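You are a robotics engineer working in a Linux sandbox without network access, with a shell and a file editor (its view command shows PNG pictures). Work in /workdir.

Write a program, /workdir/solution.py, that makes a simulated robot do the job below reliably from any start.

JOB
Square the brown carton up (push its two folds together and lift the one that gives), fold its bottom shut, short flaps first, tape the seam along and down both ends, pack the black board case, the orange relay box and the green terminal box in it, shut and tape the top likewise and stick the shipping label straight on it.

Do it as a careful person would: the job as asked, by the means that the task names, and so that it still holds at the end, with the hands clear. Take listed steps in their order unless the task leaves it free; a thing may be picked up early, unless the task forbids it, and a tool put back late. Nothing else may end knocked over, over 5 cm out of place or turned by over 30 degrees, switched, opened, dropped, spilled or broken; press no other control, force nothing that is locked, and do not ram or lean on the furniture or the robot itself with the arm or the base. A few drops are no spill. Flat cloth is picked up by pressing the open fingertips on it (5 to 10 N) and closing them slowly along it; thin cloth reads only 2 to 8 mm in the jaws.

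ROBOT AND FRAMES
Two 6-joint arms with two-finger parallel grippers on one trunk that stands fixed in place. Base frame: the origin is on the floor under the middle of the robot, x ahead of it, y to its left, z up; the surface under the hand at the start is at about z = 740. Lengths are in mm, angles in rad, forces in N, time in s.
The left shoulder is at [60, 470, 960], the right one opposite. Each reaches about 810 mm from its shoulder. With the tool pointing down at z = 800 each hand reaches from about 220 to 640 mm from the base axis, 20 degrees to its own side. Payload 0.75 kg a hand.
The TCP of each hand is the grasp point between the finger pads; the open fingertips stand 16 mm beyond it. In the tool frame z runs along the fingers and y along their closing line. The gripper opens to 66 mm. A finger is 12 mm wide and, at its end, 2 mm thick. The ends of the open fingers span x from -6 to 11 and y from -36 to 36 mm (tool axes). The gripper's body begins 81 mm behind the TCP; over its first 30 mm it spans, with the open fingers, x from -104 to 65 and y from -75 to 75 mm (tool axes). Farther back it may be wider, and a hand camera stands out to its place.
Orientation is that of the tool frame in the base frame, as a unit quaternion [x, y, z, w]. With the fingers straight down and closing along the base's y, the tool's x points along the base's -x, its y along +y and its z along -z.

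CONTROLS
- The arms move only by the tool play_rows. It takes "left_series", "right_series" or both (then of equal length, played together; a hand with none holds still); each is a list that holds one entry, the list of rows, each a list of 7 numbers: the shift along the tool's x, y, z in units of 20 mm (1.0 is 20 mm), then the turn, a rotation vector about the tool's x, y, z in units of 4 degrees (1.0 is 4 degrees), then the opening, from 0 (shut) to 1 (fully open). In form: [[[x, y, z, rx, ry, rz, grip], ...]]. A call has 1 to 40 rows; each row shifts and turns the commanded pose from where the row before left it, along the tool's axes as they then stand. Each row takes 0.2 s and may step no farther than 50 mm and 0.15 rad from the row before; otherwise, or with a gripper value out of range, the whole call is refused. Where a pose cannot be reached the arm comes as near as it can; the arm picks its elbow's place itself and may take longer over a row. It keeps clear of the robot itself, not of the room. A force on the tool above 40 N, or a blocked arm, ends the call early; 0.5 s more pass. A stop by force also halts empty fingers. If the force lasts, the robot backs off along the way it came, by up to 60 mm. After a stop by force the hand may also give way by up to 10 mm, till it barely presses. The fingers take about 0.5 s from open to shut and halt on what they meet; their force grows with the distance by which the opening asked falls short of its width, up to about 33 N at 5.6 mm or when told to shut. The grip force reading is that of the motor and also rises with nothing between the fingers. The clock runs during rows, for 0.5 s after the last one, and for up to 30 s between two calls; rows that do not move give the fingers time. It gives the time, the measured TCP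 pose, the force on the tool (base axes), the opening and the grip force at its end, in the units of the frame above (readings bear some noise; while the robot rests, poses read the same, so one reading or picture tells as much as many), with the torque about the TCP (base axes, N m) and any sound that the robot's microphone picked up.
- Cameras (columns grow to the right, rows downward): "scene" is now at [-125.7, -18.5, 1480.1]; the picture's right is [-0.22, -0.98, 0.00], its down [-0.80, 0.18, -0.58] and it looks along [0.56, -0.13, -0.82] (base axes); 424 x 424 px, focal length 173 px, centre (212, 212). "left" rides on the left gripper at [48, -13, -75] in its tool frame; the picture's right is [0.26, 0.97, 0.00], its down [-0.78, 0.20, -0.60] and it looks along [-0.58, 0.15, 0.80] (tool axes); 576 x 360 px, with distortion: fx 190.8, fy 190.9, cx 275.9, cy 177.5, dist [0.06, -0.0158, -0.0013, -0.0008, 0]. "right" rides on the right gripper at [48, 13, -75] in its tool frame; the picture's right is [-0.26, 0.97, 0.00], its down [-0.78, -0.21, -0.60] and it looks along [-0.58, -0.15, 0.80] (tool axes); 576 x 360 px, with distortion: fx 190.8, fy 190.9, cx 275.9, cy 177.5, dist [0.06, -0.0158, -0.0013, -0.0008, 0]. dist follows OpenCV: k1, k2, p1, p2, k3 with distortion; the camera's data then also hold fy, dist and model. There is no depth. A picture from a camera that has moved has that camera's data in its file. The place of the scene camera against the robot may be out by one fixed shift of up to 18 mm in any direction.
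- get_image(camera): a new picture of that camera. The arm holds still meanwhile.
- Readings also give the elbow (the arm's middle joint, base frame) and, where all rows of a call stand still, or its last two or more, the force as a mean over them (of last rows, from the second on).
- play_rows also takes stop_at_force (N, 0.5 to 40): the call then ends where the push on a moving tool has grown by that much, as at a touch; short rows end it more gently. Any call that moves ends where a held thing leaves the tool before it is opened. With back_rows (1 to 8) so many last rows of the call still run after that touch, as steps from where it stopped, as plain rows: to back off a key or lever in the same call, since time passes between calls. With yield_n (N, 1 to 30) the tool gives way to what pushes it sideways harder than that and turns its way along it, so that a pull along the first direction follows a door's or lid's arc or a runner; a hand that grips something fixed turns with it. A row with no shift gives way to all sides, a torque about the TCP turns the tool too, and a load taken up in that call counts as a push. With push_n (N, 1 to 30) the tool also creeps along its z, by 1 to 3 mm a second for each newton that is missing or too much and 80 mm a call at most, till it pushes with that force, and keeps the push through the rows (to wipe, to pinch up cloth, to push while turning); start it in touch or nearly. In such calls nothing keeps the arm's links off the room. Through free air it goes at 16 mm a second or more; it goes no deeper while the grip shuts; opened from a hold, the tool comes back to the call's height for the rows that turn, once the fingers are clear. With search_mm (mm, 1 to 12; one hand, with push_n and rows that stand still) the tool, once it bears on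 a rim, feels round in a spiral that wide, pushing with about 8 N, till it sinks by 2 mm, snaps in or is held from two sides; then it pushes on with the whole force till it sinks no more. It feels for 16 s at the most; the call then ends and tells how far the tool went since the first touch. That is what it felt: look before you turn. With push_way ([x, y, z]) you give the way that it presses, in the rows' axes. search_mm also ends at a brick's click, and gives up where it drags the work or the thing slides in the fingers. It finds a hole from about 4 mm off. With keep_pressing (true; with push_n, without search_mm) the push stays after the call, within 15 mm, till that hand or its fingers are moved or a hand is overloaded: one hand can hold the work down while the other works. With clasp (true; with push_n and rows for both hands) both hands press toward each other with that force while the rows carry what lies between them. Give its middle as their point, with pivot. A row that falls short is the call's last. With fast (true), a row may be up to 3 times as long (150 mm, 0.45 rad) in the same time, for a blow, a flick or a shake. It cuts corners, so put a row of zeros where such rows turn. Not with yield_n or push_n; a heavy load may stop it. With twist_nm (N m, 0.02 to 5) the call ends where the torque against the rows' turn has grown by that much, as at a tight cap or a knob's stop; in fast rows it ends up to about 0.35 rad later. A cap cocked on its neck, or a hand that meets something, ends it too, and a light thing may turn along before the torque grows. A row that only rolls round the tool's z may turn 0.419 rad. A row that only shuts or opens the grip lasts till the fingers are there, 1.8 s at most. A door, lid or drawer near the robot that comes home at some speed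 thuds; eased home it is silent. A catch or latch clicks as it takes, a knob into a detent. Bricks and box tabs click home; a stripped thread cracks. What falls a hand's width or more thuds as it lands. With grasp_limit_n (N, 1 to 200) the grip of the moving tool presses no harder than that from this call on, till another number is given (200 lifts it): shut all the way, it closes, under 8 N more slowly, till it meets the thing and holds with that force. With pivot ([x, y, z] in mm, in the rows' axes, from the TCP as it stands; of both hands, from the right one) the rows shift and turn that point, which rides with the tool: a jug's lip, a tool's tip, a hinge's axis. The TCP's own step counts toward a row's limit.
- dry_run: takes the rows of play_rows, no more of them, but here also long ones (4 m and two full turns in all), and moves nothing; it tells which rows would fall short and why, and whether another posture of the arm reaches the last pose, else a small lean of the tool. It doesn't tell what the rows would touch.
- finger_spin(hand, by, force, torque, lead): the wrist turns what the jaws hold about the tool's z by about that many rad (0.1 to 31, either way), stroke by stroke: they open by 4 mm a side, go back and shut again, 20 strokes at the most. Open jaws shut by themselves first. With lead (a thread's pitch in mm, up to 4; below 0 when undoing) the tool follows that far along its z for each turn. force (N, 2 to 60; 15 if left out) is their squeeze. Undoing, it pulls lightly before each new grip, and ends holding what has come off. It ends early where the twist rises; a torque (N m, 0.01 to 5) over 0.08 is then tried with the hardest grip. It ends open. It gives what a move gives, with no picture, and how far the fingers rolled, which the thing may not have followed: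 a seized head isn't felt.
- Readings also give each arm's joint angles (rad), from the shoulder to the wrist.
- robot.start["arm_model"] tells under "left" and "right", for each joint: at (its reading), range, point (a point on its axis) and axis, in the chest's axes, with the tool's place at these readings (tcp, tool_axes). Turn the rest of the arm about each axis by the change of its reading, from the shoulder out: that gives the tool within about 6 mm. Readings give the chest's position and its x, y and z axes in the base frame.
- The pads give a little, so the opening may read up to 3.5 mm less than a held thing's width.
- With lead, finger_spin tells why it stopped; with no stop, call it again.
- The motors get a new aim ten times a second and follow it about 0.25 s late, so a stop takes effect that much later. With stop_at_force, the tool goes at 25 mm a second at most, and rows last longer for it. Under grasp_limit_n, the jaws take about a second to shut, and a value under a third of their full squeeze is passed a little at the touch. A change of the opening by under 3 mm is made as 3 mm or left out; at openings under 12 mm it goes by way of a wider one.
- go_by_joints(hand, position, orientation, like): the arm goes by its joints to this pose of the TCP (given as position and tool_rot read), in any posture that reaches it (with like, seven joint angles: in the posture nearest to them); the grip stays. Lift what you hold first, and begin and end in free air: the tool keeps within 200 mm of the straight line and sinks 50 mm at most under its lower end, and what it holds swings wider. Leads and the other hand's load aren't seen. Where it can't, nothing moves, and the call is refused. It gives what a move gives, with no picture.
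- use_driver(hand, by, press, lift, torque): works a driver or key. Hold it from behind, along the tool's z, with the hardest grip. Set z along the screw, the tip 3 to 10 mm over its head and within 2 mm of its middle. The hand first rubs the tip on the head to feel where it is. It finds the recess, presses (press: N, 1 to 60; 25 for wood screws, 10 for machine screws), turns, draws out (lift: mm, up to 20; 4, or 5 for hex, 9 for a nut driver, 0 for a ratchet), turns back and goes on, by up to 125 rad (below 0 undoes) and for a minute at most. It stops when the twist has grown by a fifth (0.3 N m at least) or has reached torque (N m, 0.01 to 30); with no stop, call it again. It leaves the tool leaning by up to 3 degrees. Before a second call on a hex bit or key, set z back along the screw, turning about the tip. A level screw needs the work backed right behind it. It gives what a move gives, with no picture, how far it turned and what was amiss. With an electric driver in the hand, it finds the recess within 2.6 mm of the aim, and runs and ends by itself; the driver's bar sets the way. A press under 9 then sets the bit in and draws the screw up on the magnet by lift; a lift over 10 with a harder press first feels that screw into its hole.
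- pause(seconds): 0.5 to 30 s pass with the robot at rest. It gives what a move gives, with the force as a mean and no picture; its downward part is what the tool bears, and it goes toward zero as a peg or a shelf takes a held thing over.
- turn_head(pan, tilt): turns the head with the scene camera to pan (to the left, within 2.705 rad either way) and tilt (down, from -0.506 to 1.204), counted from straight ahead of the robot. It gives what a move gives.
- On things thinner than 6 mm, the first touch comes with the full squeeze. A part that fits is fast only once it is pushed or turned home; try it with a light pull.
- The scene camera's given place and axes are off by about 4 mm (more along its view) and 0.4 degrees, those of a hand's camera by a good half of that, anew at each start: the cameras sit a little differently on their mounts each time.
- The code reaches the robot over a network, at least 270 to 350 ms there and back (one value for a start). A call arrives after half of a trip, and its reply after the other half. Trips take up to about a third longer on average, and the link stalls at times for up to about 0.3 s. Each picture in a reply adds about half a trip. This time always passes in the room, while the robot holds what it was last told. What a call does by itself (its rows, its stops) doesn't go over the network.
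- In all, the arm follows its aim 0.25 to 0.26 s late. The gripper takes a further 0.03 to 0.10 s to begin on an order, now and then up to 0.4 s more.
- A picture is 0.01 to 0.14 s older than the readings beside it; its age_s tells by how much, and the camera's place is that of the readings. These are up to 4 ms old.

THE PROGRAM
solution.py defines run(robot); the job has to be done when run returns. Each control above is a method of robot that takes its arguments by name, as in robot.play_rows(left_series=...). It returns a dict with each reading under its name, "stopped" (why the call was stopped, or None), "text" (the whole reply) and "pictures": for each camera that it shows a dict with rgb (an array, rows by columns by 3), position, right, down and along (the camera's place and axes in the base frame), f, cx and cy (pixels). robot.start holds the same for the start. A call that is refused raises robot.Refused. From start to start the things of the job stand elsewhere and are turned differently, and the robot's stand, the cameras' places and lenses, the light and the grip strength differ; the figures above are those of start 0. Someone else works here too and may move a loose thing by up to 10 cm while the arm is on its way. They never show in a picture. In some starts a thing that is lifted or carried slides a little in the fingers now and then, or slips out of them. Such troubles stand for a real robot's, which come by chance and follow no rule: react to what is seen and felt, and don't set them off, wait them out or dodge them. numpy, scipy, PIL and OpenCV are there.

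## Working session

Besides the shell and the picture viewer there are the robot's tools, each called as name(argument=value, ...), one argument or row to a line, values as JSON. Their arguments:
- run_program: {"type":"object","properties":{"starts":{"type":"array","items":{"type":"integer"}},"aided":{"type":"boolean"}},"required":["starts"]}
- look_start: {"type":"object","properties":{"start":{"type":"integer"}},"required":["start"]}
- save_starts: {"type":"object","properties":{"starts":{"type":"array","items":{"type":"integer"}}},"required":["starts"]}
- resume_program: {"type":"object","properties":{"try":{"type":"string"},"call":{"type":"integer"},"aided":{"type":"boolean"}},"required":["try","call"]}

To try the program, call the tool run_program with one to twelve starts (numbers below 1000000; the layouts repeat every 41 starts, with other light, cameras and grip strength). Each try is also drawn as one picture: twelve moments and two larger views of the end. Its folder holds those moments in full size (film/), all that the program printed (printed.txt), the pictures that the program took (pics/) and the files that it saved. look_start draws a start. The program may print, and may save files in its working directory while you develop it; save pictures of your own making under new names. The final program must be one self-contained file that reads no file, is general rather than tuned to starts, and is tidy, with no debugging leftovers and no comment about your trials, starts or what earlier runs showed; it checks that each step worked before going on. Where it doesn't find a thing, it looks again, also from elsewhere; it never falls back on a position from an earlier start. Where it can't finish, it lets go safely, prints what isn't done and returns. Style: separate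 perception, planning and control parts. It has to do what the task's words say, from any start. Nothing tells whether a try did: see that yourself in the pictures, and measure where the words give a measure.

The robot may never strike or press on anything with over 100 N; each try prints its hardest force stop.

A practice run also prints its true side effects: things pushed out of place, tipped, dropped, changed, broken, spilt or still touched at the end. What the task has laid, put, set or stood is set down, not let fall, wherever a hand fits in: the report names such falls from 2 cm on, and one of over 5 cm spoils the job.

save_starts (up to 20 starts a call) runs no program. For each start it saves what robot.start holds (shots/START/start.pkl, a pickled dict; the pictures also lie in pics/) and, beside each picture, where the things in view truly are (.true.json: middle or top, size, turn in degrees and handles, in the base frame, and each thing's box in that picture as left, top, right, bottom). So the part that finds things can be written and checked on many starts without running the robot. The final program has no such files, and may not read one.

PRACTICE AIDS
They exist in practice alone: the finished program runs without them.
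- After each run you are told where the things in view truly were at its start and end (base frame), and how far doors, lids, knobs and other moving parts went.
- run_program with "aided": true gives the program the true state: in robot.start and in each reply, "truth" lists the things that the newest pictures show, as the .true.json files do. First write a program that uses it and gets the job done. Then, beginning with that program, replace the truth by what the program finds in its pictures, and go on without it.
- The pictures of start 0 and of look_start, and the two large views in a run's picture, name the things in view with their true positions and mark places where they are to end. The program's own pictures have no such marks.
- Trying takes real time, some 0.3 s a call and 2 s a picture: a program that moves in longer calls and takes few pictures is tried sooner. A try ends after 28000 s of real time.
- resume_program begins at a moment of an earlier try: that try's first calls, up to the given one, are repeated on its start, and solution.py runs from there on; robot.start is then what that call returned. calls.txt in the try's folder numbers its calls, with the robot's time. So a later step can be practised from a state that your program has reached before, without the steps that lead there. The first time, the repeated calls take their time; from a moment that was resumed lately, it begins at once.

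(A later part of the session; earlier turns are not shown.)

```bash
cd /workdir && wc -l src/* && cat src/moves.py
```

```text
     1 src/ORDER
    31 src/body.py
    60 src/carton.py
   167 src/control.py
   169 src/dev.py
    90 src/eyes.py
   151 src/geo.py
    69 src/hands.py
    10 src/head.py
   512 src/job.py
   289 src/layout.py
   480 src/moves.py
   229 src/plan.py
   163 src/see.py
    66 src/things.py
   236 src/vision.py
  2723 total
# ---------------------------------------------------------------- planning: the moves of each step
# A plan is a list of stages, each the arguments of one Rig.move. A first stage is reached through free air.
NO_PUSH = np.zeros(3)
LEVEL = vec(1, 1, 0)
GUN_WEIGHT = 5.5 * Z
SPLAYED = -33                                  # the angle at which the front flap stays once it has been bent out
SLOTS = dict(zip(BOXES, ((-66, -22), (66, 22), (0, 0))))     # where along the carton a box goes, and the hand's lean there


def leaning(toward, degrees):
    """The tool's z when the hand leans that far from upright, toward a side."""
    return -np.cos(np.radians(degrees)) * Z - np.sin(np.radians(degrees)) * toward


def slanting(*leans):
    """The tool's z when the hand leans toward several sides at once, each a side and degrees."""
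    return unit(-Z - sum(np.tan(np.radians(degrees)) * toward for toward, degrees in leans))


def fingertips(point, R, pressing=NO_PUSH):
    """The tool pose with the axes R whose fingertips, pressing that way, touch the point."""
    return Pose(point - R @ (vec(2, 0, 16) + vec(6, 2, 0) * np.tanh(4 * pressing @ R)), R)


def against(waypoints, down, share=1.0):
    """The pushes with which the other hand keeps the carton in place against those of the waypoints."""
    return [-share * LEVEL * push - down * Z for _, push in waypoints]


def plan_dragging(hand, spot, start, end):
    """A hand presses on a spot of the flat carton and draws it along."""
    first, last = (resting(*place) @ spot for place in (start, end))
    home = LEVEL * (SHOULDER[hand] - (first + last) / 2)
    R = axes(leaning(unit(home), np.interp(np.linalg.norm(home), (420, 620), (15, 42))), x=SENSE[hand] * np.cross(home, Z))
    way = [fingertips(resting(*place) @ spot, R, -Z) for place in np.linspace(start, end, 5)]
    return [{hand: (way[0].shifted(70 * Z), 0)}, {hand: [way[0].shifted(14 * Z), way[0], -8 * Z], "pace": 8},
            {hand: way[1:], "pace": 10}, {hand: [NO_PUSH, way[-1].shifted(70 * Z)], "pace": 12}]


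def together(plans):
    return [functools.reduce(dict.__or__, stages) for stages in zip(*plans)]


def squared(carton):
    """What squaring makes of a lying carton."""
    return carton.but(place=place_of(resting(*carton.place) @ Pose(np.interp(carton.angle, (15, 75), (40, 0)) * X)), angle=88)


class Squaring:
    """The parts of squaring a lying carton. It only gives if its folds are pushed together at the height of their creases.

    rise is how much higher than that the right hand has to go."""

    def __init__(self, carton, rise=0.0):
        self.first, self.base, self.rise = carton.angle, resting(*carton.place), rise
        self.along, self.across = self.base.R[:, :2].T

    def fold(self, angle, side):
        shift = np.ptp(np.interp((self.first, angle), (15, 75), (0, 40)))
        return self.base @ (vec(shift + side * LENGTH / 2, 0, BOARD) + (side > 0) * WIDTH * rot(Y, -angle)[:, 0])

    def stop(self, angle, away=0, up=0):
        """The shut left hand on the bench at the left fold."""
        R = axes(leaning(-self.along, 38), x=-self.across)
        return fingertips(self.fold(angle, -1) - (2 + away) * self.along + (up - 2) * Z, R)

    def fork(self, angle, away=0, up=0, lean=30, finger=1):
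        """The open right hand with its right fingertip (1) or its left one (-1) at the right fold."""
        R = axes(leaning(self.along, lean), x=-self.across)
        tip = self.fold(angle, 1) + away * self.along + (up + self.rise - 1) * Z
        return fingertips(tip, R).shifted(-finger * np.sign(self.along @ R[:, 1]) * OPEN / 2 * R[:, 1])

    def feeling(self):
        """Both hands come down beside the folds; those of a flat carton are low enough for both to feel the bench."""
        first, flat = self.first, self.first < 6
        down = (BENCH + 2 - self.fold(first, 1)[2]) * flat
        return [dict(left=(self.stop(first, 13, 70), 0), right=(self.fork(first, 22, 70), OPEN)),
                dict(left=self.stop(first, 10, 12), right=self.fork(first, 13, down + 12), pace=12, settle=1.5),
                dict(left=(self.stop(first, 8), -4 * Z), right=(self.fork(first, 13, down), -6 * Z * flat), pace=4, rest=1)]

    def gripping(self):
        return [dict(right=(self.fork(self.first, 8), NO_PUSH), pace=4, settle=0.8),
                dict(left=(self.stop(self.first), -2 * Z), right=self.fork(self.first), pace=4)] + self.lifting((self.first,))

    def lifting(self, *stretches):
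        def stage(angles):
            forces = np.interp(angles, (8, 15, 25, 35, 45, 60), (20, 16, 12, 8, 6, 5))
            downs = np.interp(angles, (8, 15, 60, 88), (-2, 0, 0, 4))
            return dict(left=[(self.stop(a), force * self.along + min(down, 0) * Z) for a, force, down in zip(angles, forces, downs)],
                        right=[(self.fork(a), force * unit(self.fold(a, -1) - self.fold(a, 1)) - max(down, 0) * Z)
                               for a, force, down in zip(angles, forces, downs)], pace=10)

        return [stage([angle for angle in angles if angle >= self.first]) for angles in stretches if max(angles) >= self.first]

    def opening(self):
        return self.lifting((8,), (15,), (22, 30))

    def giving_up(self):
        return self.lifting((self.first,)) + [
            dict(left=(self.stop(self.first, 10), NO_PUSH), right=(self.fork(self.first, 13), NO_PUSH), pace=6)]

    def finishing(self):
        """Up to square; then the right hand presses on top, the left one leaves, and the carton is bent over and let back."""
        def pressing(angle, down, up=0):
            return self.fork(angle, -64, BOARD + 1 + up, -8, -1), -down * (Z + np.interp(angle, (88, 100), (0.2, 0)) * self.along)

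        return self.lifting((35, 45, 60), (75, 88)) + [
            dict(right=[(self.fork(88, lean=3), -4.5 * self.along - 12 * Z), pressing(88, 22)], pace=10),
            dict(left=[(self.stop(88, 10, 3), NO_PUSH), self.stop(88, 50, 8)], right=[pressing(91, 22), pressing(100, 20)], pace=8),
            dict(left=self.stop(88, 130, 200)),
            dict(right=[pressing(*point) for point in ((110, 13), (120, 10), (130, 10), (136, 17))], pace=8, rest=3),
            dict(right=[pressing(*point) for point in ((135, 6), (120, 4), (105, 1, 3), (90, 0, 12))], pace=8),
            dict(right=self.fork(88, -40, 60, 10, -1))]

    def plan(self):
        return self.feeling() + self.gripping() + self.opening() + self.finishing()


def plan_pinching(carton, along, lean, camera):
    """The right hand takes the back flap by its faces, with its camera above (1) or below (-1)."""
    flap = carton.flap(BACK, carton.upper[BACK])
    z = flap.R @ vec(-np.sin(np.radians(lean)), -np.cos(np.radians(lean)), 0)
    tool = Pose(flap @ vec(along, FLAP - 17, 0) - 16 * z, axes(z, x=camera * flap.R[:, 1]))
    return [dict(right=(tool.shifted(30 * flap.R[:, 1]).backed(20), 30)), dict(right=tool, pace=8, settle=1.5),
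            dict(right=0, rest=3, holds=BOARD)]


def standing_poses(carton, goal, shares, lift):
    """The carton's poses on its way from lying to standing on its open top flaps."""
    poses = [carton.pose.toward(goal.pose, share) for share in shares]
    for pose, tilt in zip(poses, np.radians(90 * np.array(shares))):
        pose.p[2] = BENCH + lift + BOTTOM_UP * np.sin(tilt) + (WIDTH / 2 + BOARD) * np.cos(tilt)
    return poses


def plan_standing(carton, goal):
    pinching = plan_pinching(carton, 25, 52, 1)
    grip = carton.pose.inv() @ pinching[1]["right"]

    def stage(shares, lift, pace):
        return dict(right=[pose @ grip for pose in standing_poses(carton, goal, shares, lift)], pace=pace)

    return pinching + [stage([0], 20, 6), stage(np.linspace(0.1, 0.5, 5), 20, 12), stage(np.linspace(0.6, 1, 5), 20, 12),
                       stage([1], 3, 4) | dict(holds=BOARD)]


def plan_shifting(carton, tool, goal):
    """The right hand, at tool on the back flap, takes the standing carton to the goal."""
    end = goal.pose @ carton.pose.inv() @ tool
    lift = 15 * Z * (carton.stance == BOTTOM_UP)
    return [dict(right=[(tool.shifted(lift), NO_PUSH), end.shifted(lift), end], pace=8, turn=2, holds=BOARD)]


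def on_flap(carton, side, fold, out, along, R, share=0.8, outside=1):
    """Fingertips on an upper flap, `out` from its crease, and the push that bends the crease that far."""
    flap = carton.flap(side, fold)
    pressing = outside * flap.R[:, 2]
    moment = share * (350 if side in (LEFT, RIGHT) else 520) * np.clip(outside * fold / 12, 0, 1)
    return fingertips(flap @ vec(along, out, -outside * BOARD / 2), R, pressing), moment / out * pressing


def from_end(carton, side, lean):
    outward = -carton.wall(side).R[:, 2]
    return axes(leaning(outward, lean), x=outward)


SHORT_FOLDS = (((0, 62, 1), (12, 62, 1), (30, 62, 1)), ((45, 60, 0.8), (60, 58, 0.8)), ((80, 52, 0.7), (97, 49, 0.6)))


def plan_left_flap(held, holder):
    """While the right hand, at holder, has the back flap, the left one straddles it, folds the left flap in and takes the hold over.

    The left flap jams if the carton is sheared or the back flap leans in; so the right hand first pulls the one square and
    the other out. A push farther from the back wall would shear a carton with an open bottom."""
    carton = held.but(place=place_of(held.pose @ Pose(-WIDTH / 2 * np.cos(np.radians(held.angle)) * X)), angle=90)
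    lean, inward = (-7, 0) if held.stance == UPRIGHT else (min(held.upper[BACK], 0), 3)
    pulled = carton.flap(BACK, lean) @ held.flap(BACK, held.upper[BACK]).inv() @ holder

    def at(fold, out, share):
        return on_flap(carton, LEFT, fold, out, (WIDTH + BOARD) / 2 - inward, from_end(carton, LEFT, 48), share)

    ways = [[at(*fold) for fold in folds] for folds in SHORT_FOLDS]
    return ([dict(left=(at(-24, 62, 0)[0], 40)), dict(right=(pulled, -4 * Z), pace=4, turn=3)]
            + [dict(left=way, right=against(way, 4), pace=8, within=20) for way in ways]
            + [dict(left=at(86, 51, 0.35), pace=8), dict(left=0, rest=2, holds=BOARD), dict(right=(30, NO_PUSH), rest=1)])


def sprung(carton):
    """The carton as its upper flaps spring back when the hands leave them."""
    front, right, back, left = carton.upper
    short = 88 if front > 40 else 45
    return carton.but(upper=(min(front, 48), min(right, short), 48 if back > 42 else min(back, 10), min(left, short)))


def leaned_flap(carton, tool, fold):
    """Where a tool that pinches the upright back flap is when that has been folded so far."""
    return carton.flap(BACK, fold) @ carton.flap(BACK, 0).inv() @ tool


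def plan_right_flap(carton, holder):
    """The right hand folds the right flap in; the left one, at holder, leans the back flap over both short ones."""
    def at(fold, out, share):
        return on_flap(carton, RIGHT, fold, out, np.interp(fold, (20, 70), (-15, 10)), from_end(carton, RIGHT, 45), share)

    ways = [[at(*fold) for fold in folds] for folds in SHORT_FOLDS]
    return ([dict(right=(at(-22, 62, 0)[0], 0))] + [dict(right=way, left=against(way, 7), pace=8, within=24) for way in ways]
            + [dict(left=[(leaned_flap(carton, holder, fold), -7 * Z) for fold in (10, 20, 30, 38)], turn=3),
               dict(right=(ways[-1][-1][0].backed(90), NO_PUSH), pace=12)])


def plan_front_flap(carton, holder):
    """The right hand folds the front flap down and keeps it there; the left one makes way, then lets go of the back flap."""
    outward, rightward = -carton.wall(FRONT).R[:, 2], carton.pose.R[:, 0]

    def stage(*folds):
        way = []
        for fold, out, lean, share in folds:
            z = slanting((outward, lean), (rightward, 40))
            way.append(on_flap(carton, FRONT, fold, out, -35, axes(z, y=np.cross(z, rightward)), share))
        return dict(right=way, left=against(way, 7), pace=8)

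    ready, upright = stage((-20, 62, 25, 0))["right"][0][0], [leaned_flap(carton, holder, fold) for fold in (-10, -20, -32)]
    splay = SPLAYED * (carton.stance == UPRIGHT)
    return [dict(right=(ready.shifted(splay * (0.2 * Z - 1.3 * outward)), 0)), dict(right=ready, pace=8),
            stage((0, 62, 25, 1), (12, 62, 25, 1), (30, 62, 25, 1), (42, 60, 22, 0.8)), dict(left=upright, turn=3),
            stage((60, 58, 18, 0.8), (75, 55, 12, 0.8), (90, 52, 8, 0.8)),
            dict(right=-15 * Z, left=NO_PUSH), dict(left=26, rest=1), dict(left=upright[-1].backed(80), pace=12)]


def astride_seam(carton, fold):
    """The open left hand with one fingertip on the back flap; when that is down, the other is on the front flap."""
    flap, out = carton.flap(BACK, fold), np.interp(fold, (20, 45, 70, 90), (60, 55, 48, 42.6))
    R = from_end(carton, LEFT, 45)
    return (Pose(flap @ vec(-55, out, -BOARD / 2) - 34 * carton.pose.R[:, 1] - R @ vec(8, 0, 16), R),
            416 / out * np.clip((fold - 15) / 25, 0, 1) * flap.R[:, 2])


def plan_back_flap(carton):
    """The left hand folds the back flap down and holds both long flaps."""
    ready = astride_seam(carton, min(5, carton.upper[BACK] - 10))[0]
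    ways = [[astride_seam(carton, fold) for fold in folds] for folds in ((20, 35, 50), (65, 80, 90))]
    return ([dict(left=(ready.shifted(40 * Z), OPEN)), dict(left=ready, pace=10, within=9), dict(left=ready, settle=1.5)]
            + [dict(left=way, right=against(way, 15, 0.5), pace=8) for way in ways] + [dict(left=-22 * Z, right=-5 * Z)])


def plan_holding(carton):
    """The left hand presses both long flaps down, which have been folded before."""
    tool = astride_seam(carton, 90)[0]
    return [dict(left=(tool.shifted(85 * Z), OPEN)), dict(left=(tool.shifted(25 * Z), -12 * Z), pace=6),
            dict(left=(tool, -22 * Z), pace=6)]


def plan_steadying(carton, side):
    """The shut left hand presses on the shut carton, at its back beside the tape gun's way or at its front beside the label."""
    spot, heading, lean, force = ((-75, 58), -40, 60, 21) if side == BACK else ((-95, -45), 0, 45, 12)
    R = axes(leaning(carton.pose.R @ rot(Z, heading) @ -X, lean), x=-Z)
    tool = fingertips(carton.top @ vec(*spot, 0), R, -Z)
    return [dict(left=(tool.shifted(30 * Z), 0)), dict(left=tool, pace=6), dict(left=-force * Z)]


def gun_raised(gun, roll, pitch=0, yaw=0):
    """The gun rolled up on the edge of its side plate, then raised and swung about its nose."""
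    return gun.turned(rot(Z, yaw) @ rot(gun.R[:, 1], pitch) @ rot(gun.R[:, 0], roll), gun @ vec(141, -62, 0))


def plan_gun_grasp(gun, roll, grip=GUN_GRIP):
    tool = gun @ grip
    tool = tool.turned(rot(gun.R[:, 0], roll), tool.p).shifted(0.3 * max(roll - 6, 0) * Z)
    return [dict(right=(tool.backed(70), 42)), dict(right=tool.backed(8), pace=10, settle=1.5), dict(right=tool, pace=5),
            dict(right=0, rest=3, holds=22)]


def plan_gun_sliding(gun, goal):
    grasp = plan_gun_grasp(gun, 0, GUN_GRIP @ Pose(R=rot(Z, 180)))
    end = goal @ gun.inv() @ grasp[2]["right"]
    return grasp + [dict(right=(end, 2 * Z), pace=8, turn=2, holds=22), dict(right=(42, NO_PUSH), rest=2),
                    dict(right=end.backed(70), pace=12)]


def gun_over(roller, way, pitch):
    """The gun on edge with its roller at that point, going that way; its nose points back (0), down (90) or ahead (180)."""
    nose = leaning(way, 90 - pitch)
    R = np.column_stack([nose, np.cross(np.cross(Z, way), nose), np.cross(Z, way)])
    return Pose(roller - R @ ROLLER, R)


def roller_at(carton, grip, s, z, pitch, push=(0, 0), lead=0):
    """The waypoint for the roller s along the seam, leftward, and z above it; lead makes up for the grip's give."""
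    way = -carton.pose.R[:, 0]
    tool = gun_over(carton.top.p + s * way + z * Z, way, pitch) @ grip
    return tool.turned(rot(np.cross(Z, way), -lead), tool.p), GUN_WEIGHT + push[0] * way + push[1] * Z


def plan_gun_lifting(gun, carton):
    """The gun would pivot in the fingers by its weight; so its nose stays on the bench till it stands on edge and hangs steeply."""
    raising = [gun_raised(gun, *angles) @ GUN_GRIP for angles in ((20,), (45,), (60,), (68, 12, -20), (78, 28, -40))]
    carrying = [roller_at(carton, GUN_GRIP, *point) for point in ((-220, 10, 100), (-150, 60, 95))]
    return [dict(right=[(tool, 3 * Z) for tool in raising], turn=4),
            dict(right=[(raising[-1].shifted(40 * Z), GUN_WEIGHT)] + carrying, holds=22)]


def plan_gun_laying(gun, carton, roll):
    """The way back from above the carton, to lay the gun down at its place."""
    raising, carrying = (stage["right"][::-1] for stage in plan_gun_lifting(gun, carton))
    tool = gun @ GUN_GRIP
    tool = tool.turned(rot(gun.R[:, 0], roll), tool.p).shifted(0.7 * roll * Z)
    return [dict(right=carrying, holds=22), dict(right=raising[0], pace=5), dict(right=raising[1:] + [(tool, NO_PUSH)], turn=4),
            dict(right=42, rest=2), dict(right=tool.backed(70), pace=12)]


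def plan_rolling(carton, grip, legs, rise=0.0):
    """Take the roller through some lists of points, raised by so much, while the left hand holds the carton down and against it."""
    ways = [[roller_at(carton, grip, s, z + rise, *rest) for s, z, *rest in leg] for leg in legs]
    return [dict(right=way, left=against(way, 21), pace=6, turn=3, holds=22) for way in ways]


def tape_strokes():
    """The roller's strokes, each as its way there through the air and its legs; the last way takes it off over the blade.

    The fingers can hold the gun only on its way down an end. So one strip goes from the top down the right end,
    and the other overlaps it along the whole seam and goes down the left end. The stroke that has no way goes on
    from the one before, once the left hand has made room for it."""
    def down(way, *points):
        z, pitch = points[0]
        first, *rest = [(124 * way, z, pitch, (-8 * way, -3.4), -2 * way) for z, pitch in points]
        return [[(138 * way, z + 2, pitch), (127 * way, z + 2, pitch), first], rest[:2], rest[2:]]

    def along(start, end, pitch, lead):
        way = np.sign(end - start)
        return [[(start, 22, pitch), (start, 13, pitch, (0, -3), lead / 2), (start, 10, pitch, (0, -12), lead)],
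                *([(s, 10, 84 + 20 * way, (1.5 + 4.5 * way, -12))] for s in np.linspace(start + 14 * way, end, int(abs(end - start) / 40) + 2))]

    return [([(-50, 40, 76), (-50, 22, 76)], along(-50, -88, 76, 0)),
            ([(-92, 20, 68), (-125, 20, 100), (-136, 5, 130), (-138, -9, 142)], down(-1, (-11, 142), (-17, 142), (-32, 142), (-45, 142))),
            ([(-136, -40, 142), (-136, 5, 125), (-128, 24, 110), (-104, 22, 98)], along(-104, 5, 98, -2)),
            ([], along(-9, 100, 98, -2)),
            ([(102, 20, 100), (125, 20, 70), (136, 5, 40), (138, -13, 22)], down(1, (-15, 22), (-21, 22), (-32, 24), (-47, 27))),
            ([(135, -44, 40), (190, -48, 70), (240, -40, 88), (200, 50, 80), (100, 70, 85)], [])]


def turning_pose(carton, goal, share, lift):
    """The carton on its way over: the axes that it has when upright."""
    tilt, level = np.pi * share, resting(*carton.place).toward(resting(*goal.place), min(1, 2.5 * share))
    height = (BOTTOM_UP if share < 0.5 else UPRIGHT) * abs(np.cos(tilt)) + (WIDTH / 2 + BOARD) * np.sin(tilt)
    return level @ Pose((lift + height) * Z, rot(X, 180 * (1 + share)))


def clasping(stage, carrying):
    """Both hands close in on the carton's ends, lift it, go through the stages that carry it, set it down and leave.

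    stage makes a stage from shares of the way, the lift, the hands' push and their gap to the carton."""
    return ([stage([0], 25, 0, 30), stage([0], 0, 0, 15, settle=1.5), stage([0], 0, 0, pace=6), stage([0], 0), stage([0], 15, pace=6)]
            + [stage(shares, 15, pace=10, turn=3) for shares in carrying]
            + [stage([1], 1, pace=4), stage([1], 1, 0), stage([1], 25, 0, 30, pace=8), stage([1], 90, 0, 40)])


def plan_turning(carton, goal):
    """Clasp the carton and turn it over."""
    def stage(shares, lift, push=10, gap=0, **manner):
        for hand in HANDS:
            manner[hand] = []
            for share in shares:
                hold = turning_pose(carton, goal, share, lift) @ Pose(12 * Z, rot(X, 20 * (hand == "left")))
                inward, tilt = -SENSE[hand] * hold.R[:, 0], np.radians(14 * (2 * share - 1))
                R = axes(np.cos(tilt) * inward - np.sin(tilt) * hold.R[:, 2], x=-hold.R[:, 2])
                manner[hand].append((fingertips(hold.p - (LENGTH / 2 + BOARD + gap) * inward, R, inward), OPEN, push * inward))
        return manner

    return clasping(stage, np.linspace(0.05, 1, 20).reshape(4, 5))


def plan_carrying(carton, goal):
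    """Clasp the shut carton from above and carry it to the goal. The fingers' narrow sides would slip, so their backs bear on it."""
    def stage(shares, lift, push=10, gap=0, **manner):
        for hand, side in zip(HANDS, (LEFT, RIGHT)):
            manner[hand] = []
            for held in (carton.but(place=carton.place + share * (goal.place - carton.place)) for share in shares):
                wall = held.wall(side)
                inward, R = wall.R[:, 2], axes(leaning(-wall.R[:, 2], 32), x=-held.pose.R[:, 1])
                manner[hand].append((fingertips(wall @ vec(0, 12 + lift, -BOARD / 2 - gap), R, inward), 0, push * inward))
        return manner

    return clasping(stage, [np.linspace(0.2, 1, 5)])


def plan_splaying(carton):
    """While the right hand holds the back flap, the left one bends the front flap out, which makes room for packing."""
    inward = carton.wall(FRONT).R[:, 2]
    R = axes(slanting((inward, 5), (-carton.pose.R[:, 0], 46)), x=-inward)

    def way(*folds):
        return [on_flap(carton, FRONT, fold, 62, 45, R, share, -1) for fold, share in folds]

    ready = way((0, 0))[0][0].shifted(18 * inward)
    ways = [way((0, 1), (-12, 1), (-24, 1)), way((-36, 1), (-48, 1)), way((-60, 1)), way((-50, 0.4), (-35, 0), (-15, 0))]
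    return ([dict(left=(ready.shifted(40 * Z), 0)), dict(left=ready, pace=10)]
            + [dict(left=points, right=against(points, 6), pace=6) for points in ways]
            + [dict(left=ways[-1][-1][0].shifted(50 * Z), right=NO_PUSH)])


def box_grip(end, lean, camera, offset, height=10):
    """The tool's pose on a box: leaning toward an end, its camera on that side (1) or the other, offset away from that end."""
    return fingertips(vec(-end * offset, 0, height), axes(leaning(end * X, lean), x=camera * end * X))


def packing_grip(box, end):
    return box_grip(end, 22, 1, box.size[0] / 2 - 16, 12)


def plan_picking(hand, box, pose, grip):
    tool = pose @ grip
    return [{hand: (tool.shifted(65 * Z), OPEN)}, {hand: tool.shifted(28 * Z), "pace": 10, "settle": 1.5},
            {hand: tool, "pace": 6, "within": 7}, {hand: 0, "rest": 2, "holds": box.size[1]},
            {hand: (tool.shifted(50 * Z), 1.5 * Z), "pace": 10, "holds": box.size[1]}]


def plan_placing(hand, box, pose, grip):
    tool = pose @ grip
    return [{hand: tool.shifted(50 * Z)}, {hand: tool.shifted(12 * Z), "pace": 10, "settle": 1.5, "holds": box.size[1]},
            {hand: tool, "pace": 4}, {hand: (OPEN, NO_PUSH), "rest": 2}, {hand: tool.shifted(65 * Z)}]


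def in_carton(carton, box, grip, x, lean, lift):
    """The pose of a box that lies across the carton, x along it and rolled by lean, with the fingers near the front wall."""
    pose = Pose((0, box.size[0] / 2 - 63, 0), rot(Z, 90 * np.sign(grip.R[0, 0])))
    pose = pose.turned(rot(Y, -lean), pose @ grip @ vec(2, 0, 16))
    lowest = points_on(placed(pose, box.hull))[:, 2].min()
    return carton.pose @ pose.shifted(vec(x, 0, lift - lowest + SUNK + BOARD / 2 - HEIGHT / 2))


def plan_packing(carton, box, grip):
    (x, lean), width = SLOTS[box.name], box.size[1]
    above, inside, *down = (in_carton(carton, box, grip, share * x, tilt * lean, lift) @ grip
                            for share, tilt, lift in ((0, 0, 190), (0, 0, 45), (0.5, 0.8, 25), (1, 1, 10), (1, 1, 2)))
    return [dict(right=(above, 1.5 * Z)), dict(right=inside, pace=10, holds=width), dict(right=down[:2], pace=6, turn=3),
            dict(right=down[2], pace=4), dict(right=(width + 12, NO_PUSH), rest=3), dict(right=down[2].backed(28), pace=6),
            dict(right=[inside, above], pace=12)]


def label_grip(pitch, turn):
    """The tool's pose on the label's end, fingers above and below; the hand comes from turn degrees to the left."""
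    R = rot(Y, pitch) @ rot(Z, -turn) @ axes(X, x=Y)
    return fingertips(vec(14 - LABEL.size[0] / 2, 0, 0), R)


def plan_label_taking(feeder, turn):
    label = feeder @ LABEL_ON_FEEDER
    tool, out = label @ label_grip(15, turn), -label.R[:, 0]
    return [dict(left=(tool.backed(45), 24)), dict(left=tool.backed(20), pace=8, settle=1.5), dict(left=tool, pace=6),
            dict(left=0, rest=3), dict(left=tool.shifted(40 * out + 12 * Z), pace=5),
            dict(left=[tool.shifted(70 * out + 55 * Z), tool.shifted(70 * out + 110 * Z)], pace=8)]


def label_goal(carton):
    return carton.top @ Pose(30 * Y)


def over_label(label, s, z, opening, force=0):
    """The right hand's fingertips z above the laid label and s along it."""
    return fingertips(label @ vec(s, 0, z), axes(leaning(label.R[:, 0], 35), x=label.R[:, 0])), opening, -force * Z


def plan_label_laying(label, turn):
    """The left hand lays the label from its drooping end on; the right one holds it while the left one slips out."""
    def held(s, z, pitch):
        return (label @ label_grip(pitch, turn)).shifted(label.R @ vec(s, 0, z))

    return ([dict(left=held(14, 75, 15), right=over_label(label, 105, 55, 50))]
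            + [dict(left=held(*point), pace=5) for point in ((13, 48, 15), (7, 30, 18), (2, 15, 21), (0, 3, 23))]
            + [dict(right=[over_label(label, 40, 20, 50), over_label(label, 40, 0, 50), over_label(label, 40, 0, 50, 6)], pace=6),
               dict(right=[over_label(label, 40, 8, 50), over_label(label, 5, 12, 50), over_label(label, 5, 0, 50, 6)], pace=6),
               dict(left=(held(0, 9, 23), 12), rest=2), dict(left=held(0, 11, 23).shifted(-35 * label.R[:, 0]), pace=4),
               dict(left=held(-80, 60, 23)), dict(right=over_label(label, 5, 25, 50))])


def plan_label_pressing(label):
    """The right hand draws its fingertips over the whole label."""
    strokes = [dict(right=[over_label(label, -52, 12, opening), over_label(label, -52, 0, opening, 6),
                           over_label(label, 52, 0, opening, 6), over_label(label, 52, 12, opening)], pace=8) for opening in (64, 36, 10)]
    return [dict(right=over_label(label, 5, 25, 50))] + strokes + [dict(right=over_label(label, 80, 70, OPEN))]
```

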